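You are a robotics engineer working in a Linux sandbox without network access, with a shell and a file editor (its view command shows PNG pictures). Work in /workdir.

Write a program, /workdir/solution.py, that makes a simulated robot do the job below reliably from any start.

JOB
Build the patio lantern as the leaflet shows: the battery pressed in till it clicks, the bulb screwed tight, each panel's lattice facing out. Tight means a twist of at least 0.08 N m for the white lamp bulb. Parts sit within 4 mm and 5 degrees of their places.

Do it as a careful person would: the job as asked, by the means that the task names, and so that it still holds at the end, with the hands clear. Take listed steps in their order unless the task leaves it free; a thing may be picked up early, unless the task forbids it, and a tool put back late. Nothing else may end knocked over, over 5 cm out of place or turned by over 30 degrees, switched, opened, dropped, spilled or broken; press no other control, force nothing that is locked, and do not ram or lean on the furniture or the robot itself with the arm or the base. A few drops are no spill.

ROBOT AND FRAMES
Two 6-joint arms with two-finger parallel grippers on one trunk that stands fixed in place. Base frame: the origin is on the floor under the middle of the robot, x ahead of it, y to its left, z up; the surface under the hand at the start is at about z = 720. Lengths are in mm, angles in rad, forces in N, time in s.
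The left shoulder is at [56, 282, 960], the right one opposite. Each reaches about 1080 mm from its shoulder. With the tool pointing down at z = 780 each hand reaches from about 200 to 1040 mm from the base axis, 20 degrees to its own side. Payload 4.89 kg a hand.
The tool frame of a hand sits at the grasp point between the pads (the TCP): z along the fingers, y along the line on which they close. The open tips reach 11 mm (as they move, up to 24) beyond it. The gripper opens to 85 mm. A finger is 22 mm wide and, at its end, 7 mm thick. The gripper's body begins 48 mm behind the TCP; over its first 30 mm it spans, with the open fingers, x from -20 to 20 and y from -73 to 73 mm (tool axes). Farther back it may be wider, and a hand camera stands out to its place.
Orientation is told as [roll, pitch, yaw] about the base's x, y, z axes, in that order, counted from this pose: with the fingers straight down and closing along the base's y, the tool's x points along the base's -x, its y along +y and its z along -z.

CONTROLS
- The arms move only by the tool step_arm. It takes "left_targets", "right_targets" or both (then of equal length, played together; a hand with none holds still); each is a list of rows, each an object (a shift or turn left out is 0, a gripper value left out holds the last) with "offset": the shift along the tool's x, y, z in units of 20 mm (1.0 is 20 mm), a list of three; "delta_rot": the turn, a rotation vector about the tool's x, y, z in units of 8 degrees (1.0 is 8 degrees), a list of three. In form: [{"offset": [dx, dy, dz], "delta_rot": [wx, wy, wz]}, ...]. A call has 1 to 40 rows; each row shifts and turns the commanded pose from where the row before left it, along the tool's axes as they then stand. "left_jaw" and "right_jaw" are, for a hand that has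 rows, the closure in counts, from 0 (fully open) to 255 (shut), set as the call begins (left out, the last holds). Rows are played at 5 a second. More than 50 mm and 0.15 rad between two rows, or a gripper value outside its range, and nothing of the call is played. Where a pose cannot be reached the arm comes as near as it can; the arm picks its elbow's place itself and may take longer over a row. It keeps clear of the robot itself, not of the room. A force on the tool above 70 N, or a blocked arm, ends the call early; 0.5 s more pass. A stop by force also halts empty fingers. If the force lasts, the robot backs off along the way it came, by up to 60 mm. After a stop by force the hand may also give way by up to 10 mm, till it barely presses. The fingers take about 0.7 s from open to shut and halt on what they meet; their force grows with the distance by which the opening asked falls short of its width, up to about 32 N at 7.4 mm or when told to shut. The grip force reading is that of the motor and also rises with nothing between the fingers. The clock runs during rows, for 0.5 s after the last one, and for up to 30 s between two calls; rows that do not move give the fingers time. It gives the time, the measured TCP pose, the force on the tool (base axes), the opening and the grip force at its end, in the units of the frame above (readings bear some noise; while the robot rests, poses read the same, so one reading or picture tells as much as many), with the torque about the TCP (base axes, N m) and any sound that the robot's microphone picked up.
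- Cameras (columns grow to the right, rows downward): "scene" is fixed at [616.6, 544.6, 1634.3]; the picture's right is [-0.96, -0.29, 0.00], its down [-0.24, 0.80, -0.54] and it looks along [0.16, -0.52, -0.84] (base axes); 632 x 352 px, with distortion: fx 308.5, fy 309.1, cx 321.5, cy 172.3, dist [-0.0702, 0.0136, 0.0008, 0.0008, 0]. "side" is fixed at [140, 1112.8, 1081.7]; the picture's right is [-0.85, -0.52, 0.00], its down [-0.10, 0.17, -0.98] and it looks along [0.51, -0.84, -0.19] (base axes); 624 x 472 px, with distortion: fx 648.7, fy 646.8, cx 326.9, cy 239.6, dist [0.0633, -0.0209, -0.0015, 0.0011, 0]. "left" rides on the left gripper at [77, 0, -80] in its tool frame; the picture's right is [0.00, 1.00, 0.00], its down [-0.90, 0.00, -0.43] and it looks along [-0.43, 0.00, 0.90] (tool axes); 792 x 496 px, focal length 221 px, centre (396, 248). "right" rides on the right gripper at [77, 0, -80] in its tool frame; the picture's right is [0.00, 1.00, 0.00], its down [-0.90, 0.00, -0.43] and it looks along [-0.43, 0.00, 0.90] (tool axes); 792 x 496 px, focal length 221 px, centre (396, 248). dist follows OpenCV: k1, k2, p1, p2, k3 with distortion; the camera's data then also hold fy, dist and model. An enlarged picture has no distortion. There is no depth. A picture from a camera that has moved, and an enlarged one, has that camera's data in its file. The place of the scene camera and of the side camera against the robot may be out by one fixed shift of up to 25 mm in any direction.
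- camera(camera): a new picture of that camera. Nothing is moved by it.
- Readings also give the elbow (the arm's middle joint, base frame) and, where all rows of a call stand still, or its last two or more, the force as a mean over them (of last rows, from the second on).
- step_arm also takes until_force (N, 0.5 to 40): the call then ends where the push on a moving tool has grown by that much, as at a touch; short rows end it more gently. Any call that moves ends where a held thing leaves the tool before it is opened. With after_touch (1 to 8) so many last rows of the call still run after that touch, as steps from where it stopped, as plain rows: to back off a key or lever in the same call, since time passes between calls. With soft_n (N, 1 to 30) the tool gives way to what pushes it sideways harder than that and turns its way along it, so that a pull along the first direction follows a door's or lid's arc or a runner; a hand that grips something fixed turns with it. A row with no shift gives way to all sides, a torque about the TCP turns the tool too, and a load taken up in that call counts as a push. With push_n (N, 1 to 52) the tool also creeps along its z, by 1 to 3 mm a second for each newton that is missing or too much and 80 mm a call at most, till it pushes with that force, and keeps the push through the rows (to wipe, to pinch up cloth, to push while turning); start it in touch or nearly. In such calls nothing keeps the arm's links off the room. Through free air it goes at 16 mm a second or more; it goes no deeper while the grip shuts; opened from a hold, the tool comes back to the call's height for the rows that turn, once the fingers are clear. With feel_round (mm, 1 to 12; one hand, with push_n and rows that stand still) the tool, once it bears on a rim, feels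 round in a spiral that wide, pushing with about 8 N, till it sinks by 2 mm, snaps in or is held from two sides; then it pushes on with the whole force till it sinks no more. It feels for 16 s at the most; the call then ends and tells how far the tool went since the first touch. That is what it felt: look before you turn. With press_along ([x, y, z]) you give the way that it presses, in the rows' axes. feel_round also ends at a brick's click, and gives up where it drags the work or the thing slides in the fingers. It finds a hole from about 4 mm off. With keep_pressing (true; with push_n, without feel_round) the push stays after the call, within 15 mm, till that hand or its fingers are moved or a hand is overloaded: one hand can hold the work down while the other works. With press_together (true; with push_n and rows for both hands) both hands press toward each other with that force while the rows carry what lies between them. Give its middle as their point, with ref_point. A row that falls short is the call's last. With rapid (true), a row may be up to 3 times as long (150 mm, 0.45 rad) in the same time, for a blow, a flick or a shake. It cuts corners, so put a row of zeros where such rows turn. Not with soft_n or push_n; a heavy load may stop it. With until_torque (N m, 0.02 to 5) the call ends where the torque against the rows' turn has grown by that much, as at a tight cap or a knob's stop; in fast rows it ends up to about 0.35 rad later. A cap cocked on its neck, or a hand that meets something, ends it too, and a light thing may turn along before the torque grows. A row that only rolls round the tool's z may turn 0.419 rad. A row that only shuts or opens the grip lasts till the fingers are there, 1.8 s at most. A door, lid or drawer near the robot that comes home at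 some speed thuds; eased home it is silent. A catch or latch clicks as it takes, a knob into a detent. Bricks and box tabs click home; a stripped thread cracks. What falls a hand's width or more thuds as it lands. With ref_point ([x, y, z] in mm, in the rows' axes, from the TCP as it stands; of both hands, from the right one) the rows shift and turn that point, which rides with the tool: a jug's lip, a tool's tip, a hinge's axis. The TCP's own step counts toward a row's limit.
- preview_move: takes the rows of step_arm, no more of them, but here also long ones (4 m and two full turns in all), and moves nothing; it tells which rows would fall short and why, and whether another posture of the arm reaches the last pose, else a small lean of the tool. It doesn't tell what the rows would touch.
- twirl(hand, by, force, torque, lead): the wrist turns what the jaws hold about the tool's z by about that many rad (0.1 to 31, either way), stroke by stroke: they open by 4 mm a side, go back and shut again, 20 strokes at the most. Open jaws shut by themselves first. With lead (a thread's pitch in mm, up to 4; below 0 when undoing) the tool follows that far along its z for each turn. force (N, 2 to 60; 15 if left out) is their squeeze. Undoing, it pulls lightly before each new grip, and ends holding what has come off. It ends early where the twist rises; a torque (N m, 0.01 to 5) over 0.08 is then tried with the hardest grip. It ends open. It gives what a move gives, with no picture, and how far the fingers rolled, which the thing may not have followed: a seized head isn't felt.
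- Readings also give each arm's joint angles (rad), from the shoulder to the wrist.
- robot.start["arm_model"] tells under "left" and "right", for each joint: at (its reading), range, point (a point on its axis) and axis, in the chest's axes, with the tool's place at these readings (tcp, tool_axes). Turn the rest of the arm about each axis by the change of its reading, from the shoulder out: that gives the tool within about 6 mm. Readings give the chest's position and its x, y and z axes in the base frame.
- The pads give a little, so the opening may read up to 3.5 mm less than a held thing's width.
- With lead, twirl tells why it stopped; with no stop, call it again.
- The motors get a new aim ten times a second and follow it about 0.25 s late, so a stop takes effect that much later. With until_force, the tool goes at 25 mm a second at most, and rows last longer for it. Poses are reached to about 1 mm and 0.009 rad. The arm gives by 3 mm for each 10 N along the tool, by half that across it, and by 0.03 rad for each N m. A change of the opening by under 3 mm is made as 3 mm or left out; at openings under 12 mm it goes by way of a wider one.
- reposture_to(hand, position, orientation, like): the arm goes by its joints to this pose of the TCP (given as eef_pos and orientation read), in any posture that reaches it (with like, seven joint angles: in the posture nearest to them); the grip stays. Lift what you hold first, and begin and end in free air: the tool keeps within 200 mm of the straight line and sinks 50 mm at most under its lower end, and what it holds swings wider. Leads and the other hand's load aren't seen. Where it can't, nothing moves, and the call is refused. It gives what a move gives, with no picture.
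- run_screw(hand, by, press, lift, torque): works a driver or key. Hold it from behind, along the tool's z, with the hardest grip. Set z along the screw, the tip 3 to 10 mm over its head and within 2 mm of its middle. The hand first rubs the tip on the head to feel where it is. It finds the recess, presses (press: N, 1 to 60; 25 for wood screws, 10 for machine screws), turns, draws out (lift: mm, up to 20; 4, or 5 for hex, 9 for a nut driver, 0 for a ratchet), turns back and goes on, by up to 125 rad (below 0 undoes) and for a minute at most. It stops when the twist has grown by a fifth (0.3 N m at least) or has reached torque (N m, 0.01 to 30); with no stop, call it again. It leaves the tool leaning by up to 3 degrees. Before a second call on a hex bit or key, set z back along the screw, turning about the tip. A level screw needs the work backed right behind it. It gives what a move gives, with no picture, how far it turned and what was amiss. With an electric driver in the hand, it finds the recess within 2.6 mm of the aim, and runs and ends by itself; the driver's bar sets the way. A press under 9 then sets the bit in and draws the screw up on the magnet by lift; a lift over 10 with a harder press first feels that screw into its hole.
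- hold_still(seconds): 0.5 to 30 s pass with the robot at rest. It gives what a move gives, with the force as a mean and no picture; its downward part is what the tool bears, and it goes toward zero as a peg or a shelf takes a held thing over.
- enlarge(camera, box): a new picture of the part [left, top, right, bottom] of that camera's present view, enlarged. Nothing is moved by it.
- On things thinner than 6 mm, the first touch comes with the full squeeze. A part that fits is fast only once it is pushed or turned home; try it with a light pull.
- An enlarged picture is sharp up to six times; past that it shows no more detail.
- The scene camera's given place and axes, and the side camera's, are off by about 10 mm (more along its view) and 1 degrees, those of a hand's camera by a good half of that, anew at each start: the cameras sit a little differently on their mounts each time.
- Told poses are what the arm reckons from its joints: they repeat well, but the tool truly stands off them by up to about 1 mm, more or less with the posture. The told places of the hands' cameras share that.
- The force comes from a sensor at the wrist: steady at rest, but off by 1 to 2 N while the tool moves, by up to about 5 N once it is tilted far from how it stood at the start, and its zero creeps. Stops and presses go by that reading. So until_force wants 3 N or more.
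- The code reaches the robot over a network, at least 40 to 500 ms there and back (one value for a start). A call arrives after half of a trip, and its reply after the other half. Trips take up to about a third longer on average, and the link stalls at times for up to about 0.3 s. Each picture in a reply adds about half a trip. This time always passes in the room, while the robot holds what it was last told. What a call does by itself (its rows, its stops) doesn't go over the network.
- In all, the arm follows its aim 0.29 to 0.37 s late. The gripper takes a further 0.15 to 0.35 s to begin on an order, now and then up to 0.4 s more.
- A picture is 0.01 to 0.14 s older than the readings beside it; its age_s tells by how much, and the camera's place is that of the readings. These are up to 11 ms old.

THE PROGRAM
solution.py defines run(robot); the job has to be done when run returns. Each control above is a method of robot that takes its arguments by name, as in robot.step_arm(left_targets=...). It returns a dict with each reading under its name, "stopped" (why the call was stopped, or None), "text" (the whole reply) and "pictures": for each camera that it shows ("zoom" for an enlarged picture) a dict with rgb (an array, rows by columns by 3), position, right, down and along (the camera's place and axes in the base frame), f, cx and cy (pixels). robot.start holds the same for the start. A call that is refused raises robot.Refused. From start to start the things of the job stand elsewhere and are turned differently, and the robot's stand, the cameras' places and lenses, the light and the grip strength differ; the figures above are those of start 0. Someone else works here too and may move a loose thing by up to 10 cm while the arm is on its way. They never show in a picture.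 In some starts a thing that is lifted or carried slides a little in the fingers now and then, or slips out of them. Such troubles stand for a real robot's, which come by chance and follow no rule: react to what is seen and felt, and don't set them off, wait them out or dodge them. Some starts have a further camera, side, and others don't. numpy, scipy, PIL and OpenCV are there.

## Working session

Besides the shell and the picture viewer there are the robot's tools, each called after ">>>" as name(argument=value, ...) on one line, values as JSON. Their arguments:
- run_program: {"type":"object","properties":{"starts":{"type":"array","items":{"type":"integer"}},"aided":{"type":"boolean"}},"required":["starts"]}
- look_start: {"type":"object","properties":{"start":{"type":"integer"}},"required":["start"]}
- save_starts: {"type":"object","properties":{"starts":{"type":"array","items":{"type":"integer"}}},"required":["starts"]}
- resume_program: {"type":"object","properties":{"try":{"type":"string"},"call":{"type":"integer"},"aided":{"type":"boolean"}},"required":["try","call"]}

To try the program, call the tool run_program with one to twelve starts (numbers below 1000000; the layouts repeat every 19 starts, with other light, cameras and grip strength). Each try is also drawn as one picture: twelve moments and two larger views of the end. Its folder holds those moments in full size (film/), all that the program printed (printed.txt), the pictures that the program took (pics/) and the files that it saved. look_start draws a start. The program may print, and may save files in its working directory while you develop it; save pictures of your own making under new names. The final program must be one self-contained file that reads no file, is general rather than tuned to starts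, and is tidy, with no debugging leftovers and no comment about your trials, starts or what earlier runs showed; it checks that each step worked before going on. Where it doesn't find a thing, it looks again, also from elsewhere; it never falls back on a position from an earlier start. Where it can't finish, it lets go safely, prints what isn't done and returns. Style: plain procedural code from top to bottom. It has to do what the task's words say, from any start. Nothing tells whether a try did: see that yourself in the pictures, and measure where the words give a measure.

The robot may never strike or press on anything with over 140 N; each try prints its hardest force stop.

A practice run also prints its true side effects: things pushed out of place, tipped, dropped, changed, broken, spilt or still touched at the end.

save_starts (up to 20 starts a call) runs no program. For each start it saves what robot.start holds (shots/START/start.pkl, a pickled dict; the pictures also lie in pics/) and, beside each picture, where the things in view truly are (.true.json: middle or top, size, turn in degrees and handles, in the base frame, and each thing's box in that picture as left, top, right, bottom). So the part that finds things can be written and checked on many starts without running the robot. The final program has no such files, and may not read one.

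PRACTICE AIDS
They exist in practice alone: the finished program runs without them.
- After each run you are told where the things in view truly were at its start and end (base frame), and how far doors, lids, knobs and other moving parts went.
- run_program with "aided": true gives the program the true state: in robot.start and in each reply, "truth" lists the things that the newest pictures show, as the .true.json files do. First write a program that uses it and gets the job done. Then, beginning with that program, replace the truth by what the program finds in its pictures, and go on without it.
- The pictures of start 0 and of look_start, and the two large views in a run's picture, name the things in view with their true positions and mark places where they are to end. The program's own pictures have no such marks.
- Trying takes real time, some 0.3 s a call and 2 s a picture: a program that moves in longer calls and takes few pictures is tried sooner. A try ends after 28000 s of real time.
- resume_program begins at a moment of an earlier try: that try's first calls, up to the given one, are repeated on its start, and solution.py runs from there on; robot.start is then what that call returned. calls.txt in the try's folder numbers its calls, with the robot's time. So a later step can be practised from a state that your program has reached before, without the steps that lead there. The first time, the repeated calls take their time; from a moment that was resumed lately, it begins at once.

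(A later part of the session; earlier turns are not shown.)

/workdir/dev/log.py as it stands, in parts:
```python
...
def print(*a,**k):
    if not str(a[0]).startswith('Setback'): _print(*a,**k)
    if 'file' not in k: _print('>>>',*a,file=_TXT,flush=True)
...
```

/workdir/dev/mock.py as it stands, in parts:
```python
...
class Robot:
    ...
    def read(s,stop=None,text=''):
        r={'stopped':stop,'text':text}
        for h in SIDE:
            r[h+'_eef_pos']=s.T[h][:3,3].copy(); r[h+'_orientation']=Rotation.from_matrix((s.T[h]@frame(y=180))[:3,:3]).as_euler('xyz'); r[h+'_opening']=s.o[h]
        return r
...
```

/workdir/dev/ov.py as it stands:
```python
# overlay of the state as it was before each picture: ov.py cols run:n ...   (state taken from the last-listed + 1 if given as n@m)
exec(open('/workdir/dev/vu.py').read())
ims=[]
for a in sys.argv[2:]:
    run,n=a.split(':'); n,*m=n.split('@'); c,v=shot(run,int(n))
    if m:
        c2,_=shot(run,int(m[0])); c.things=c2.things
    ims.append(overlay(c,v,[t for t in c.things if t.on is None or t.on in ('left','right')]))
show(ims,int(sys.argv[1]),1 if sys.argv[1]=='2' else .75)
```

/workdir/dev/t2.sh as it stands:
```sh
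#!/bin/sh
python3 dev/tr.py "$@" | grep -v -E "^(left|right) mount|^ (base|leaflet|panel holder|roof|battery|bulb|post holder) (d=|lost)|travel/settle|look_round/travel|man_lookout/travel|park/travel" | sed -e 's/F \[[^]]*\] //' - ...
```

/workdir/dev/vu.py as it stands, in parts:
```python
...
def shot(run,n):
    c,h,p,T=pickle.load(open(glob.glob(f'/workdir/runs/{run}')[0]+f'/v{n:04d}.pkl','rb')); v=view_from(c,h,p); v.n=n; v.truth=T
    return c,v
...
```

```bash
cd /workdir && awk '/^[0-9]+ /{n=$1} n>=409&&n<=459' runs/020_start23/trace.txt | grep -v -E "travel|picture_of" | sed -e 's/stopped in row/STOP/; s/  */ /g' | cut -c1-190
```

```text
 fit [411] post 0.91 d=[ 1.3 -0.9 -0. ] yaw=1.5 tilt=0.3/0
412 t=1093 r reach_for/go/glide 2 [ 853.8 -225.7 911.1] F [0.2 0. 0.6] o 43.9 
413 t=1096 r install/pick_up/glide 8 {'until_force': 8} [ 854. -225.6 875.9] F [0.2 0.3 0.8] o 43.9 
414 t=1098 r close_on/close_on/set_jaws 2 {'right_jaw': 255} [ 854.1 -225.6 875.9] F [-0.1 0. 0.7] o 20.1 
415 t=1100 r pick_up/go/glide 7 [ 854.8 -225.3 925.7] F [-0.4 0.3 -0.4] o 20.1 HELD post d=[ 1.6 -0.3 -0.2] tilt=0/0 
 fit [420, 421] post 0.95 d=[ 0.6 -0.6 0.5] yaw=0.9 tilt=0.3/0
 fit [420, 421] base 0.95 d=[ 0.8 -0.2 0.6] yaw=-0.0 tilt=0.0/0
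422 t=1119 r insert/line_up/glide 5 {'until_force': 5} [630.2 -24.3 901. ] F [-0.2 0.3 0.2] o 20.1 HELD post d=[0.1 1. 1.2] tilt=0/0 
 fit [423, 424] post 0.96 d=[ 1.1 -1. 1. ] yaw=0.5 tilt=0.3/0
 fit [423, 424] base 0.94 d=[ 0.8 -0.4 0.7] yaw=-0.1 tilt=0.0/0
425 t=1122 r insert/line_up/glide 2 {'until_force': 5} [630. -23.4 902.5] F [-0.4 -0.1 0.2] o 20.1 HELD post d=[0. 1.3 0.5] tilt=0/0 
426 t=1124 r insert/lower_in/glide 9 {'until_force': 4} [630.1 -23.6 884.4] F [0.3 1. 0.7] o 20.1 HELD post d=[0.7 0.8 0.4] tilt=0/0 
427 t=1126 r insert/lower_in/glide 2 {'until_force': 8} [630.2 -23.8 879.7] F [-0.5 0.6 7.1] o 20.1 HELD post d=[0.1 1.8 0.7] tilt=0/0 
428 t=1128 r install/let_go/set_jaws 2 {'right_jaw': 129} [630.2 -23.8 879.8] F [-0.2 0.8 0.8] o 41.9 
429 t=1130 r let_go/go/glide 5 [630.1 -23.5 924.2] F [-0.3 0.1 -0.2] o 41.9 
 fit [430, 431] post 0.94 d=[ 1.1 -0.3 0.2] yaw=1.3 tilt=0.1/0
 fit [430, 431] base 0.95 d=[ 0.8 -0. 0.6] yaw=-0.0 tilt=0.0/0
 fit [436] panel holder 0.84 d=[ 1.2 0.3 -0.1] yaw=0.2 tilt=0.0/0
 fit [436] panel 0.97 d=[ 0.1 -0.3 0.3] yaw=0.2 tilt=3.1/3
437 t=1148 l reach_for/go/glide 2 [762.4 347.7 896.3] F [0.6 0. 0.6] o 28.4 
438 t=1151 l install/pick_up/glide 8 {'until_force': 8} [763.1 349.1 860.5] F [-0.5 -0.2 0. ] o 28.4 
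439 t=1153 l close_on/close_on/set_jaws 2 {'left_jaw': 255} [763.1 349.2 860.4] F [-0.4 0.1 0. ] o 4.3 
440 t=1155 l pick_up/go/glide 7 [765.7 356.7 911.1] F [ 0. 0.3 -0.1] o 4.3 HELD panel d=[ 0.8 -0. -0.1] tilt=0/0 
 fit [445, 446] panel 0.95 d=[-0.3 2.1 0.3] yaw=-0.6 tilt=0.3/0
 fit [445, 446] base 0.92 d=[0.9 0.7 0.6] yaw=-0.0 tilt=0.1/0
 vote 445 14 0
 vote 446 14 1.0
447 t=1177 l insert/line_up/glide 4 {'until_force': 5} [ 754.4 6.7 1029.5] F [-0.3 0.3 -0.1] o 4.3 HELD panel d=[1.8 1.4 0.4] tilt=0/0 
 fit [448, 449] panel 0.95 d=[0.2 0.9 1.2] yaw=-0.2 tilt=0.1/0
 fit [448, 449] base 0.92 d=[1.1 0.6 0.7] yaw=-0.1 tilt=0.1/0
 vote 448 14 0
 vote 449 14 1.0
450 t=1179 l insert/line_up/glide 2 {'until_force': 5} [ 755.4 6.4 1028.4] F [ 0.9 -0.4 0.5] o 4.3 HELD panel d=[0.6 1.1 1.1] tilt=0/0 
451 t=1182 l insert/lower_in/glide 9 {'until_force': 4} [ 755.8 6.6 1010.4] F [ 0.5 -0.2 -0.3] o 4.3 HELD panel d=[0.4 1.5 1.1] tilt=0/0 
452 t=1188 l insert/lower_in/glide 27 {'until_force': 8} [756. 6. 888.1] F [ 0.4 -0.5 -1.4] o 4.3 HELD panel d=[0.7 0.5 0.8] tilt=0/0 ["STOP 27 (left hand): the force on the tool changed by 
 fit [453, 454] panel 0.88 d=[-2.8 4. 0.6] yaw=-0.8 tilt=0.4/0
 fit [453, 454] base 0.81 d=[0.5 1.2 0.5] yaw=-0.1 tilt=0.1/0
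 vote 453 14 0
 vote 454 14 1.0
455 t=1191 l install/let_go/set_jaws 2 {'left_jaw': 176} [756.1 6.3 889.5] F [ 0. -0.2 -0.2] o 26.1 
456 t=1193 l let_go/go/glide 5 [756. 6.1 935.9] F [ 0.1 0.4 -0.4] o 26.1 
 fit [457, 458] panel 0.97 d=[-1.4 2.3 -0.2] yaw=-0.5 tilt=0.1/0
 fit [457, 458] base 0.79 d=[0.8 0.8 0.3] yaw=-0.2 tilt=0.1/0
 vote 457 14 0
 vote 458 14 1.0
>>> Setback: the panel does not sit right.
459 t=1196 l get_clear 2 [756.6 6.2 971.9] F [-0.1 -0.3 0.1] o 26.1 
left mount [-2.8 2.3 -1.9] [-0.21, -0.07, -0.24]
right mount [5.2 3.2 9.9] [-0.19, 0.51, 0.08]
 base d=[0.8 0.8 0.3] yaw=-0.2 tilt=0.1/0
 leaflet d=[-3.5 1.8 0.1] yaw=-0.2 tilt=30.0/0
 panel holder d=[ 1.2 0.3 -0.1] yaw=0.2 tilt=0.0/0
 post holder d=[ 0.3 -1. -0.3] yaw=-0.4 tilt=0.0/0
 roof d=[1.5 1.8 0. ] yaw=0.3 tilt=0.0/0
 battery d=[ 0.6 0.9 -0.2] yaw=0.8 tilt=0.1/0
 bulb d=[ 0.8 0.6 -0.2] yaw=-0.0 tilt=0.1/0
 post d=[ 0.9 0.8 -0.3] yaw=0.8 tilt=0.1/0
 post d=[ 0.7 1. -0.2] yaw=0.8 tilt=0.1/0
 post d=[ 3.7 -3.4 -1.2] yaw=-0.2 tilt=0.1/4
 post d=[-3.5 4.8 -1.1] yaw=-0.2 tilt=0.1/4
 panel d=[ 1.1 -0.4 0.3] yaw=0.2 tilt=3.0/3
 panel d=[ 0.4 -0.7 0.3] yaw=0.2 tilt=3.0/3
 panel d=[ -3.3 -11. 0.3] yaw=0.2 tilt=3.0/7
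 panel lost
```

```bash
cd /workdir && cat > tmp/d5.py <<'EOF'
exec(open('/workdir/dev/vu.py').read())
for n in (431,446,449,454,458):
    c,v=shot('020_start23',n); print(n,[(t['centre'],t['yaw'],t['tilt']) for k in('grooved post','lattice panel') for t in v.truth[k] if t['centre'][1]<100 and t['centre'][1]>-150 and t['centre'][2]>805], v.truth['lantern base'][0]['centre'],v.truth['lantern base'][0]['yaw'])
EOF
python3 tmp/d5.py | sed 's/\.0//g'; python3 dev/ov.py 2 020_start23:448 020_start23:449 020_start23:453 020_start23:454
```

```text
431 [([629, -26, 993], -50, 0), ([630, -26, 850], -50, 0), ([629, -24, 835], -50, 0), ([629, -25, 812], -50, 0), ([705, -113, 812], -140, 0), ([717, 51, 812], -139, 0), ([793, -37, 812], -139, 0)] [711, -31, 743] -49
446 [([629, -26, 993], -50, 0), ([630, -26, 850], -50, 0), ([629, -24, 835], -50, 0), ([629, -25, 812], -50, 0), ([705, -113, 812], -140, 0), ([717, 51, 812], -139, 0), ([793, -37, 812], -139, 0), ([778, 94, 984], 94, 0), ([757, 7, 981], 131, 0)] [711, -31, 743] -49
449 [([629, -26, 993], -50, 0), ([630, -26, 850], -50, 0), ([629, -24, 835], -50, 0), ([629, -25, 812], -50, 0), ([705, -113, 812], -140, 0), ([717, 51, 812], -139, 0), ([793, -37, 812], -139, 0), ([778, 94, 984], 94, 0), ([757, 7, 981], 131, 0), ([755, 7, 966], 131, 0)] [711, -31, 743] -49
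454 [([629, -26, 993], -50, 0), ([630, -26, 850], -50, 0), ([629, -24, 835], -50, 0), ([629, -25, 812], -50, 0), ([705, -113, 812], -140, 0), ([714, 55, 812], -139, 5), ([797, -41, 813], -139, 5), ([778, 94, 984], 94, 0), ([757, 7, 981], 131, 0), ([756, 6, 965], 132, 0), ([756, 6, 947], 132, 0), ([757, 6, 825], 132, 0)] [711, -31, 743] -49
458 [([629, -26, 993], -50, 0), ([630, -26, 850], -50, 0), ([629, -24, 835], -50, 0), ([629, -25, 812], -50, 0), ([705, -113, 812], -140, 0), ([714, 55, 813], -139, 4), ([797, -41, 813], -139, 4), ([778, 94, 984], 94, 0), ([757, 7, 981], 131, 0), ([756, 6, 965], 132, 0), ([756, 6, 947], 132, 0), ([757, 6, 825], 132, 0)] [711, -31, 743] -49
```

View /workdir/tmp/m.png

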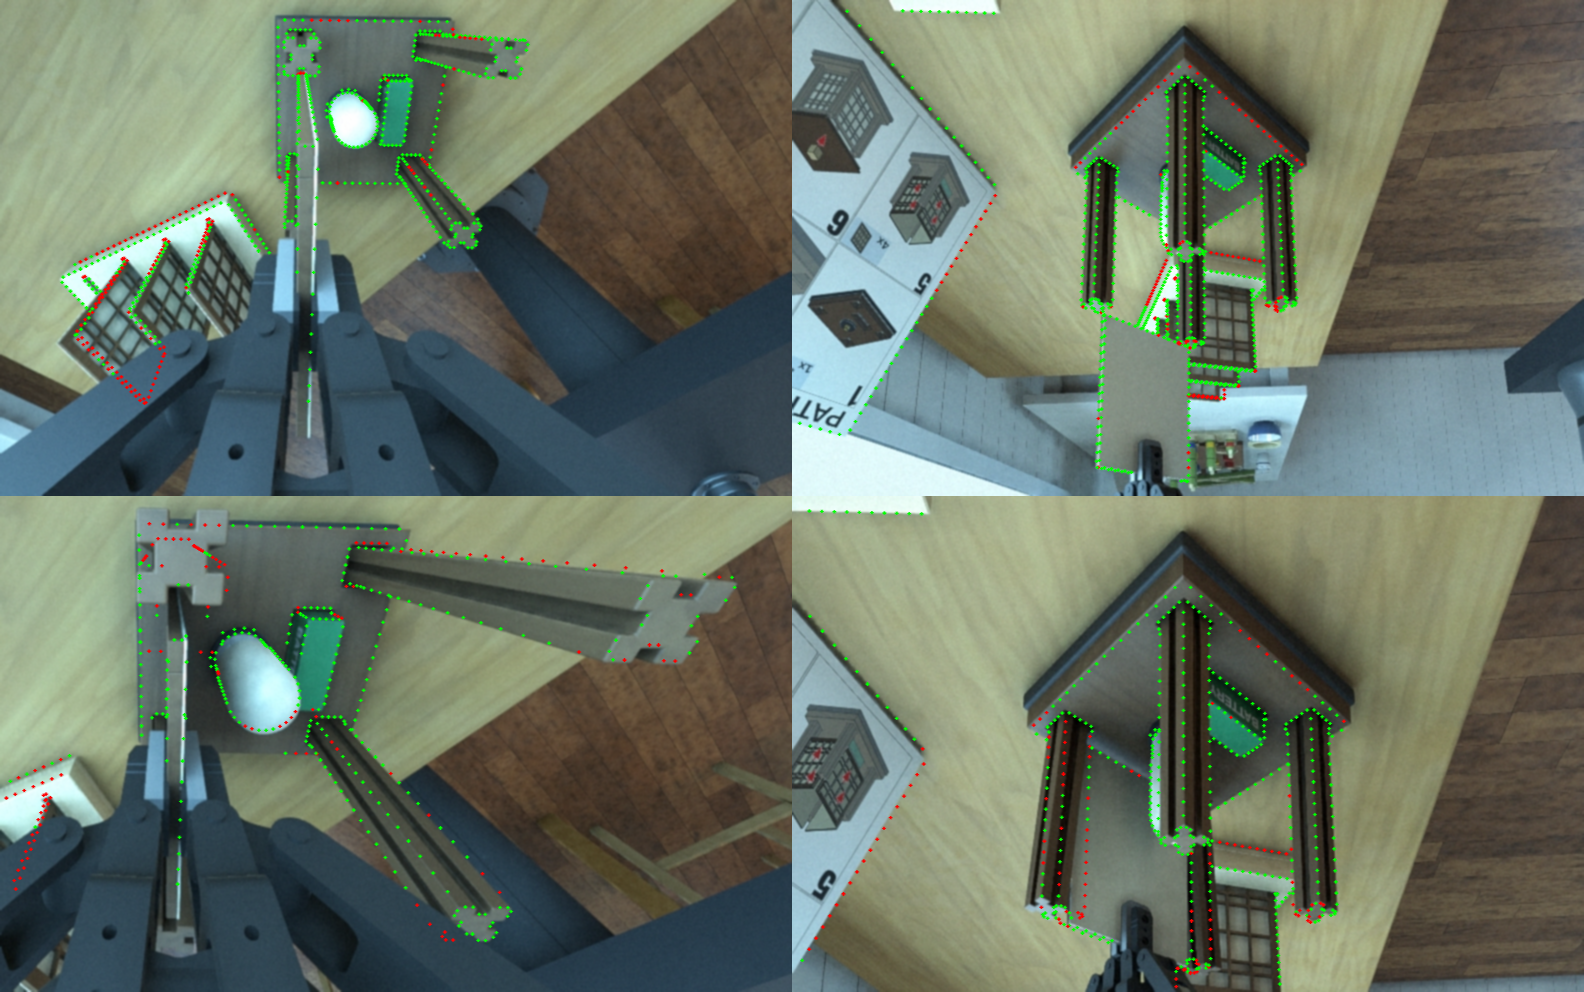

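```bash
cd /workdir && wc -l src/*.py && cat src/p1_model.py
```

```text
  358 src/p1_model.py
  186 src/p2_motion.py
  288 src/p3_vision.py
  421 src/p3b_looking.py
  711 src/p4_steps.py
 1964 total
"""Builds the patio lantern: base, battery, bulb, four posts, four panels, roof.

Lengths are in mm and poses are 4 x 4 matrices in the robot's base frame. A part's own frame has its
origin in the middle of its foot and z pointing up, as the part stands in the finished lantern.
"""
from itertools import chain
from types import SimpleNamespace

import cv2
import numpy as np
from numpy.linalg import inv, norm
from scipy.optimize import least_squares
from scipy.spatial import ConvexHull
from scipy.spatial.transform import Rotation


class Setback(Exception):
    """A step did not work out and has to be tried afresh."""


# ---------------------------------------------------------------- poses

def frame(at=(0, 0, 0), x=0.0, y=0.0, z=0.0):
    """The pose at a point, turned about x, then y, then z by so many degrees."""
    pose = np.eye(4)
    pose[:3, :3] = Rotation.from_euler('xyz', [x, y, z], degrees=True).as_matrix()
    pose[:3, 3] = at
    return pose


def pointing(at, yaw=0.0, lean=0.0):
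    """A tool pose with the fingers down; a positive lean lowers the camera's side."""
    return frame(at, y=180 - lean, z=yaw)


def screw(change):
    """The pose made of a shift and a rotation vector."""
    pose = np.eye(4)
    pose[:3, :3] = cv2.Rodrigues(np.array(change[3:6], float))[0]
    pose[:3, 3] = change[:3]
    return pose


def shifted(pose, by):
    pose = pose.copy()
    pose[..., :3, 3] += by
    return pose


def raised(pose, by):
    return shifted(pose, (0, 0, by))


def placed(pose, points):
    """Points given in a pose's frame, seen from outside it."""
    return points @ np.swapaxes(pose[..., :3, :3], -1, -2) + pose[..., None, :3, 3]


def apart(a, b):
    """Distance and angle in degrees between two poses."""
    return norm(a[:3, 3] - b[:3, 3]), np.degrees(Rotation.from_matrix(a[:3, :3].T @ b[:3, :3]).magnitude())


def heading(pose):
    return np.degrees(np.arctan2(pose[1, 0], pose[0, 0]))


def grid(*ranges):
    return np.stack(np.meshgrid(*ranges, indexing='ij'), -1).reshape(-1, len(ranges))


def steps(reach, step):
    return np.arange(-reach, reach + step / 2, step)


def line(start, end, step):
    """Poses on the straight way from one pose to another, both included."""
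    turn = Rotation.from_matrix(start[:3, :3].T @ end[:3, :3]).as_rotvec()
    way = end[:3, 3] - start[:3, 3]
    count = max(1, int(np.ceil(max(norm(way) / step, norm(turn) / 0.1))))
    return np.array([shifted(start @ screw(np.r_[0, 0, 0, turn * t]), way * t) for t in np.linspace(0, 1, count + 1)])


# ---------------------------------------------------------------- the kit

TABLE = 720.0
UP = np.array([0, 0, 1.0])
QUARTERS = (0, 90, 180, 270)

# Each kind of thing as boxes: middle, half size.
SOLIDS = {
    'base': [((0, 0, 6), (82, 82, 6)), ((0, 0, 21), (78, 78, 9)), ((0, 12, 33), (14, 14, 3)), ((0, 12, 41), (4, 4, 6))],
    'battery': [((0, 0, 18), (29.7, 10.6, 17.7))],
    'bulb': [((0, 0, 37), (18, 18, 37))],
    'post': [((0, 0, 78), (10, 10, 78))],
    'panel': [((0, 0, 69.5), (51.5, 2.15, 69.5))],
    'roof': [((0, 0, 6), (76, 76, 6)), ((0, 0, 14), (82.7, 82.7, 2)), ((0, 0, 21), (42, 42, 4)), ((0, 0, 40), (11.7, 11.7, 16))],
    'post holder': [((0, 0, 17.5), (34.6, 125, 17.5))],
    'panel holder': [((0, 0, 13.2), (66.2, 120.4, 13.2))],
    'leaflet': [((2, 0, 153), (2, 210, 153)), ((135, 0, 153), (130, 208, 2))],
}

# The slots of the holders, how the parts lean in them, and their seats on the base. A panel's lattice faces its -y.
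SLOTS = {
    'post': [frame((0, y, 10)) for y in (-93, -31, 31, 93)],
    'panel': [frame((0, y, 8)) for y in (-90, -30, 30, 90)],
}
LEAN = {'post': frame(), 'panel': frame((0, -0.8, 0), x=3)}
SEATS = {
    'battery': [frame((0, -32, 14))],
    'bulb': [frame((0, 12, 36))],
    'post': [frame(z=turn) @ frame((58, 58, 14)) for turn in QUARTERS],
    'panel': [frame(z=turn) @ frame((0, -58, 30)) for turn in QUARTERS],
    'roof': [frame((0, 0, 159))],
}
# How far above its seat a part first meets the lantern, and the turns about z that leave it the same.
DEPTH = {'battery': 16, 'bulb': 11, 'post': 16, 'panel': 140, 'roof': 10}
TURNS = {'battery': (0, 180), 'bulb': range(0, 360, 30), 'post': QUARTERS, 'panel': (0,), 'roof': QUARTERS}


def outline(kind):
    """Points along the edges of a thing's boxes."""
    points = []
    for middle, half in SOLIDS[kind]:
        ticks = grid(*[np.linspace(-1, 1, int(h / 9) + 2) for h in half])
        points.append(middle + ticks[(abs(ticks) == 1).sum(1) >= 2] * half)
    return np.vstack(points)


def add_thing(cell, kind, pose, on=None):
    thing = SimpleNamespace(kind=kind, pose=pose, on=on, number=len(cell.things), tries=0, fast=kind not in ('battery', 'bulb'))
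    cell.things.append(thing)
    return thing


def all_of(cell, kind):
    return [thing for thing in cell.things if thing.kind == kind]


def the(cell, kind):
    return all_of(cell, kind)[0]


def riders(cell, thing):
    return [other for other in cell.things if other.on is thing]


def relocate(cell, thing, pose):
    """Notes a thing's new pose; what stands in it goes along."""
    for rider in riders(cell, thing):
        rider.pose = pose @ inv(thing.pose) @ rider.pose
    thing.pose = pose


def besides(cell, thing):
    """All else that is known to rest on the table."""
    return [other for other in cell.things if other is not thing and other.on not in ('lost', *SIDE)
            and (other.on is None or other.on.on is None)]


def free_seats(cell, thing, host, seats):
    taken = [other.pose for other in besides(cell, thing) if other.kind == thing.kind]
    return [seat for seat in seats if all(apart(host.pose @ seat, pose)[0] > 15 for pose in taken)]


def upright(thing):
    return thing.pose[2, 2] > 0.9


def centre_of(kind):
    return np.array(SOLIDS[kind][0][0], float)


def middle_of(thing):
    return placed(thing.pose, centre_of(thing.kind)[None])[0]


def upended(kind, pose):
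    """A thing's pose with top and foot changed round."""
    return pose @ frame(2 * centre_of(kind), y=180)


def squared(pose, own, wanted):
    """A pose turned the shortest way that makes one direction run along another."""
    axis = np.cross(own, wanted)
    turn = axis / max(norm(axis), 1e-9) * np.arctan2(norm(axis), own @ wanted)
    return frame(pose[:3, 3]) @ screw(np.r_[0, 0, 0, turn]) @ frame(-pose[:3, 3]) @ pose


def nearest_axis(thing, direction):
    """Of a thing's six axis directions, the one nearest to a direction."""
    axes = np.vstack([thing.pose[:3, :3].T, -thing.pose[:3, :3].T])
    return axes[np.argmax(axes @ direction)]


def attitude_of(thing):
    """A thing's pose when laid flat on its lowest side, counted from the point on the ground under its middle."""
    pose = squared(thing.pose, nearest_axis(thing, UP), UP)
    middle = placed(pose, centre_of(thing.kind)[None])[0]
    return shifted(pose, (-middle[0], -middle[1], -placed(pose, outline(thing.kind))[:, 2].min()))


def gaps(points, things):
    """Each point's distance from the nearest of these things."""
    nearest = np.full(points.shape[:-1], 1000.0)
    for thing in things:
        local = (points - thing.pose[:3, 3]) @ thing.pose[:3, :3]
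        for middle, half in SOLIDS[thing.kind]:
            nearest = np.minimum(nearest, norm(np.maximum(abs(local - middle) - half, 0), axis=-1))
    return nearest


def free_run(solids, starts, ends):
    """How much of each straight way, as a share, is covered before it runs into a box; a solid is a pose and boxes."""
    share = np.ones(len(starts))
    for pose, boxes in solids:
        start, way = (starts - pose[:3, 3]) @ pose[:3, :3], (ends - starts) @ pose[:3, :3] + 1e-9
        for middle, half in boxes:
            a, b = [(middle - start + side * (np.array(half) - 0.3)) / way for side in (-1, 1)]
            entry = np.maximum(np.minimum(a, b).max(1), 0)
            share = np.where(entry < np.maximum(a, b).min(1), np.minimum(share, entry), share)
    return share


def inside_table(cell, points):
    """How far each point lies inside the table's edge."""
    return -(points[..., :2] @ cell.table[:, :2].T + cell.table[:, 2]).max(-1)


def heights(cell, spots, things):
    """The height of the topmost surface at each spot."""
    floor = np.c_[spots[:, :2], np.zeros(len(spots))]
    tops = 1500 * (1 - free_run([(thing.pose, SOLIDS[thing.kind]) for thing in things], floor + 1500 * UP, floor))
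    return np.maximum(tops, TABLE * (inside_table(cell, spots) > 0))


# ---------------------------------------------------------------- the arms

SIDE = {'left': 1.0, 'right': -1.0}
OTHER = {'left': 'right', 'right': 'left'}
SHOULDER = np.array([60.0, 420.0, 960.0])
TRUNK = np.array([200.0, 480.0, 1080.0])
UPPER_ARM, FOREARM, WRIST_ASIDE, WRIST_AHEAD, TOOL_LENGTH = 425.0, 392.0, 134.0, 100.0, 242.0
JOINT_LOW = np.array([-2.9, -1.55, 0.25, -1.05, 0.35, -2.98])
JOINT_HIGH = np.array([2.9, 1.9, 2.65, 4.6, 2.8, 2.98])
MOUNT = frame((77, 0, -80), y=-25.5) @ frame(z=90)  # the hand's camera in the tool's frame

# Balls (x, y, z, radius) round the gripper's body, its camera and the wrist, in the tool's frame.
HAND_BALLS = np.array([
    (0, 0, -68, 24), (0, 42, -88, 26), (0, -42, -88, 26), (0, 0, -108, 40), (0, 0, -150, 42), (0, 0, -195, 42),
    (0, 0, -242, 45), (0, 0, -275, 42), (50, 0, -110, 24), (82, 0, -91, 32)], float)


def turned(vectors, axis, angles):
    """Each vector turned about a coordinate axis by its own angle."""
    i, j = (axis + 1) % 3, (axis + 2) % 3
    result = vectors.copy()
    result[:, i] = np.cos(angles) * vectors[:, i] - np.sin(angles) * vectors[:, j]
    result[:, j] = np.sin(angles) * vectors[:, i] + np.cos(angles) * vectors[:, j]
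    return result


def joints_for(hand, tools):
    """Joint angles for a stack of tool poses; NaN where the arm cannot get there."""
    mirror = np.array([1, SIDE[hand], 1])
    x, z = tools[:, :3, 0] * mirror, tools[:, :3, 2] * mirror
    wrist = tools[:, :3, 3] * mirror - TOOL_LENGTH * z - SHOULDER
    with np.errstate(invalid='ignore'):
        out = np.sqrt(wrist[:, 0] ** 2 + wrist[:, 1] ** 2 - WRIST_ASIDE ** 2)
        swing = np.arctan2(wrist[:, 1], wrist[:, 0]) + np.arctan2(WRIST_ASIDE, out)
        x, z = turned(x, 2, -swing), turned(z, 2, -swing)
        bend, pitch = np.arccos(-z[:, 1]), np.arctan2(-z[:, 0], -z[:, 2])
        ahead, up = out - WRIST_AHEAD * np.cos(pitch), wrist[:, 2] + WRIST_AHEAD * np.sin(pitch)
        elbow = np.arccos((ahead ** 2 + up ** 2 - UPPER_ARM ** 2 - FOREARM ** 2) / (2 * UPPER_ARM * FOREARM))
    lift = np.arctan2(ahead, up) - np.arctan2(FOREARM * np.sin(elbow), UPPER_ARM + FOREARM * np.cos(elbow))
    x = turned(turned(x, 1, -pitch), 0, -bend)
    joints = np.c_[-swing, lift, elbow, lift + elbow - pitch, bend, np.arctan2(x[:, 2], -x[:, 0])]
    joints[np.isnan(elbow)] = np.nan
    return joints


def reachable(hand, tools, spare=0.0):
    """Which poses lie inside the joints' ranges, with that many rad to spare."""
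    joints = joints_for(hand, tools)
    return np.all((joints > JOINT_LOW + spare) & (joints < JOINT_HIGH - spare), 1)


def arm_points(hand, joints):
    """Elbow, end of the forearm and the two wrist joints for a stack of joint angles."""
    slope, pitch, none = joints[:, 1] + joints[:, 2], joints[:, 1] + joints[:, 2] - joints[:, 3], 0 * joints[:, 0]
    elbow = UPPER_ARM * np.c_[np.sin(joints[:, 1]), none, np.cos(joints[:, 1])]
    end = elbow + FOREARM * np.c_[np.sin(slope), none, np.cos(slope)]
    inner = end - (0, WRIST_ASIDE, 0)
    outer = inner + WRIST_AHEAD * np.c_[np.cos(pitch), none, -np.sin(pitch)]
    return [(turned(point, 2, -joints[:, 0]) + SHOULDER) * (1, SIDE[hand], 1) for point in (elbow, end, inner, outer)]


def tools_for(hand, joints):
    """Tool poses for a stack of joint angles."""
    axes = []
    for axis in ((-1.0, 0, 0), (0, -1.0, 0)):
        axis = turned(turned(np.tile(axis, (len(joints), 1)), 1, joints[:, 5]), 0, joints[:, 4])
        axis = turned(turned(axis, 1, joints[:, 1] + joints[:, 2] - joints[:, 3]), 2, -joints[:, 0])
        axes.append(axis * (1, SIDE[hand], 1))
    x, z = axes
    tools = np.tile(np.eye(4), (len(joints), 1, 1))
    tools[:, :3] = np.stack([x, np.cross(z, x), z, arm_points(hand, joints)[3] + TOOL_LENGTH * z], -1)
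    return tools


def tip_reach(opening):
    """How far the finger tips reach beyond the TCP."""
    return 24.3 - 57 * (1 - np.sqrt(1 - (opening / 114 - 0.104) ** 2))


def finger_balls(opening):
    tip, half = tip_reach(opening), opening / 2
    links = [(x, half + 3.5, tip - 3.5, 3.5) for x in (-7.5, 7.5)] + [(x, half + 5, tip - 15, 7) for x in (-5, 5)]
    links += [(0, half + 7, tip - 32, 13), (0, 0.6 * half + 26, tip - 68, 22)]
    return np.array([(x, side * y, z, radius) for x, y, z, radius in links for side in (1, -1)])


def arm_balls(hand, tools, opening):
    """Middles and radii of balls that cover the arm at each tool pose; the first ten are the fingers."""
    elbow, end, inner, outer = arm_points(hand, joints_for(hand, tools))
    links = [elbow + (end - elbow) * t for t in np.linspace(0, 1, 6)]
    links += [end + (inner - end) * t for t in (-0.2, 0.5, 1)] + [inner + (outer - inner) * t for t in (-0.25, 0.5)]
    own = np.vstack([finger_balls(opening), HAND_BALLS])
    middles = np.concatenate([placed(tools, own[:, :3]), np.stack(links, 1)], 1)
    return middles, np.r_[own[:, 3], 65, np.full(len(links) - 1, 46)]


def between_arms(hand, tools, other_tool):
    """The gap between the two arms for each pose of one hand."""
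    middles, radii = arm_balls(hand, tools, 85)
    others, other_radii = arm_balls(OTHER[hand], other_tool[None], 85)
    return (norm(middles[:, :, None] - others[0], axis=-1) - radii[:, None] - other_radii).min((1, 2))


def room(cell, hand, tools, opening, ignore=(), load=None, other_arm=True):
    """The least gap, at each tool pose, between the arm with its load and all else; negative out of reach."""
    least = np.full(len(tools), -100.0)
    fine = reachable(hand, tools, -0.03)
    if not fine.any():
        return least
    things = [thing for thing in cell.things if thing.on != hand and not any(thing is x for x in ignore)]
    middles, radii = arm_balls(hand, tools[fine], opening)
    beside, above = gaps(middles, things) - radii, middles[..., 2] - radii - TABLE
    beside[:, 10:] -= 3
    above[:, :10] *= 20  # the fingers may come closer to things than the rest may, and much closer to the table
    gap = np.minimum(beside, np.maximum(above, -inside_table(cell, middles) - radii)).min(1)
    gap = np.minimum(gap, (norm(np.maximum(abs(middles) - TRUNK, 0), axis=-1) - radii).min(1))
    if load is not None:
        gap = np.minimum(gap, gaps(placed(tools[fine], load), things).min(1))
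    if other_arm:
        gap = np.minimum(gap, between_arms(hand, tools[fine], cell.aim[OTHER[hand]]) - 30)
    least[fine] = gap
    return least
```

```bash
cd /workdir && cat src/p2_motion.py
```

```text
# ---------------------------------------------------------------- moving

STILL = {'offset': [0, 0, 0]}
HIGHWAY = TABLE + 190
PARKING = {hand: pointing((470, 540 * side, TABLE + 360), -45 * side, 20) for hand, side in SIDE.items()}


def tool_pose(cell, hand):
    return frame(cell.reading[hand + '_eef_pos'], *np.degrees(cell.reading[hand + '_orientation'])) @ frame(y=180)


def opening_of(cell, hand):
    return cell.reading[hand + '_opening']


def held_by(cell, hand):
    return next((thing for thing in cell.things if thing.on == hand), None)


def take_reading(cell, reply):
    cell.reading = reply
    for hand in SIDE:
        thing = held_by(cell, hand)
        if thing:
            relocate(cell, thing, tool_pose(cell, hand) @ inv(thing.grip))
    return reply


def rebase(cell, hand):
    """Counts further moves from where the hand is measured to be."""
    cell.aim[hand] = tool_pose(cell, hand)


def play(cell, hand, rows, opening=None, **options):
    """Plays rows of any number, and tells whether they all ran."""
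    if opening is not None:
        options[hand + '_jaw'], cell.shut[hand] = int(round(255 * (1 - opening / 85))), opening == 0
    for first in range(0, len(rows), 40):
        reply = take_reading(cell, cell.robot.step_arm(**{hand + '_targets': rows[first:first + 40]}, **options))
        cut_short = bool(reply['stopped']) or 'out of reach' in reply['text']
        if cut_short or 'push_n' in options:
            rebase(cell, hand)
        thing = held_by(cell, hand)
        if thing and opening_of(cell, hand) < thing.width - 2.5:
            thing.on = 'lost'
            relocate(cell, thing, raised(thing.pose, TABLE - placed(thing.pose, outline(thing.kind))[:, 2].min()))
            raise Setback(f'the {thing.kind} slipped out of the fingers')
        if cut_short:
            return False
    return True


def follow(cell, hand, path, opening=None, rest=0, **options):
    """Moves along poses that begin at the hand's present aim, and tells whether nothing stopped it."""
    steps = inv(path[:-1]) @ path[1:]
    turns = Rotation.from_matrix(steps[:, :3, :3]).as_rotvec() / np.radians(8)
    rows = [{'offset': (step[:3, 3] / 20).tolist(), 'delta_rot': turn.tolist()} for step, turn in zip(steps, turns)]
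    cell.aim[hand] = path[-1]
    return play(cell, hand, rows + [STILL] * rest, opening, **options)


def set_jaws(cell, hand, opening):
    play(cell, hand, [STILL] * 2, opening)


def glide(cell, hand, goal, step=25.0, **options):
    return follow(cell, hand, line(cell.aim[hand], goal, step), **options)


def settle(cell, hand):
    """Makes up for what the hand, in free air, stands off its aim."""
    goal = cell.aim[hand]
    for _ in range(2):
        distance, angle = apart(tool_pose(cell, hand), goal)
        if distance > 1.5 or angle > 0.5:
            rebase(cell, hand)
            glide(cell, hand, goal, 10, rest=1)


def go(cell, hand, goal, step=25.0):
    """Moves in a straight line through free air."""
    if not glide(cell, hand, goal, step, rest=1):
        raise Setback(f'the {hand} hand was stopped on its way')
    settle(cell, hand)


def ascent(hand, tool, height):
    """The way up to a height, drawn in toward the shoulder where the arm's reach asks for it."""
    inward = SHOULDER * (1, SIDE[hand], 1) - tool[:3, 3]
    inward[2] = 0
    pulls = np.arange(0, 200, 4.0)[:, None] * inward / norm(inward)
    path = [tool]
    for rise in np.arange(12, height - tool[2, 3] + 12, 12.0):
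        choices = shifted(np.tile(raised(tool, rise), (len(pulls), 1, 1)), pulls)
        path.append(choices[np.argmax(reachable(hand, choices, -0.01))])


def route(cell, hand, start, goal, opening, load=None, ignore=(), other_arm=True):
    """A clear way up, across and down again as three stacks of poses, or None."""
    hanging = np.vstack([(0, 0, 24)] + ([load] if load is not None else []))
    lowest = max(pose[2, 3] - placed(pose, hanging)[:, 2].min() for pose in (start, goal))
    ends = room(cell, hand, np.array([start, goal]), opening, ignore, load, other_arm)
    for extra in (0, 35, 70, 120, 180) if reachable(hand, goal[None], -0.03)[0] else ():
        height = max(HIGHWAY + lowest, min(start[2, 3], goal[2, 3])) + extra
        up, down = ascent(hand, start, height), ascent(hand, goal, height)[::-1]
        first, last = joints_for(hand, np.array([up[-1], down[0]]))
        if np.isnan(first + last).any():
            continue
        count = int(max(abs(last - first).max() / 0.04, apart(up[-1], down[0])[0] / 12)) + 2
        across = tools_for(hand, np.linspace(first, last, count))
        needed = (min(12, ends[0] - 2), min(15, ends.min() + 5), min(12, ends[1] - 2))
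        legs = (up, across, down)
        if all(room(cell, hand, leg, opening, ignore, load, other_arm).min() >= gap for leg, gap in zip(legs, needed)):
            return legs
    return None


def load_of(kind, grip):
    """A held thing's outline in the tool's frame."""
    return placed(inv(grip), outline(kind))


def thinned(path):
    """As few of a path's poses as the length of a row allows."""
    kept = [path[0]]
    for pose, following in zip(path[1:], path[2:]):
        distance, angle = apart(kept[-1], following)
        if distance > 38 or angle > 7:
            kept.append(pose)
    return np.vstack([path[:1]] + [line(a, b, 45)[1:] for a, b in zip(kept, kept[1:] + [path[-1]])])


def travel(cell, hand, goal, opening=None):
    """Takes the hand over everything on the table to a pose in free air."""
    thing, other = held_by(cell, hand), OTHER[hand]
    load = load_of(thing.kind, thing.grip) if thing else None
    width = max(opening_of(cell, hand), opening or 0)
    if hand == cell.watcher:
        cell.watcher = None
    legs = route(cell, hand, cell.aim[hand], goal, width, load)
    crowded = other == cell.watcher and not between_arms(hand, goal[None], cell.aim[other])[0] > 70
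    if (legs is None or crowded) and goal is not PARKING[hand]:
        park(cell, other)
        legs = route(cell, hand, cell.aim[hand], goal, width, load)
    if legs is None:
        raise Setback(f'there is no clear way for the {hand} hand')
    for leg, options in zip(legs, ({}, {'opening': opening, 'rest': 1}, {'rest': 2, 'until_force': 15})):
        if len(leg) > 1 and not follow(cell, hand, thinned(leg), **options):
            raise Setback(f'the {hand} hand was stopped on its way')
    settle(cell, hand)


def park(cell, hand):
    if apart(cell.aim[hand], PARKING[hand])[0] > 20:
        travel(cell, hand, PARKING[hand])


def take_hand(cell, hand):
    """Makes this the working hand and gets the other out of its way."""
    cell.hand = hand
    if cell.watcher != OTHER[hand]:
        park(cell, OTHER[hand])


def post_watcher(cell, host, depth):
    """Has the idle hand look at a thing across its corner, clear of the working arm on its way down so far."""
    hand, working = OTHER[cell.hand], cell.aim[cell.hand]
    bearings, distances = grid(np.arange(40, 166, 5.0) * SIDE[hand], (340, 410, 500, 620)).T
    tools = np.array([frame(host.pose[:3, 3], z=bearing) @ pointing((distance, 0, 410), 180, 35 + distance / 20)
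                      for bearing, distance in zip(bearings, distances)])
    subject = np.vstack([placed(thing.pose, outline(thing.kind)) for thing in (host, held_by(cell, cell.hand))])
    solids = [(thing.pose, SOLIDS[thing.kind]) for thing in besides(cell, host) if thing.on is not host]
    hidden = np.array([np.mean(free_run(solids, subject, eye) < 1) for eye in (tools @ MOUNT)[:, :3, 3]])
    costs = abs((bearings - heading(host.pose)) % 90 - 45) + 0.1 * distances + 100 * hidden
    costs += 0.15 * np.minimum(norm(tools[:, :3, 3] - cell.aim[hand][:3, 3], axis=1), 80)
    costs += 0.5 * np.maximum(200 - tools[:, 1, 3] * SIDE[hand], 0) + np.maximum(70 - abs(bearings), 0)
    fine = reachable(hand, tools, 0.15) & (room(cell, hand, tools, 85) > 50)
    fine &= between_arms(hand, tools, raised(working, -depth)) > 80
    for i in np.argsort(costs):
        if fine[i] and route(cell, hand, cell.aim[hand], tools[i], 85):
            if apart(cell.aim[hand], tools[i])[0] > 20:
                travel(cell, hand, tools[i])
            cell.watcher = hand
            return
```

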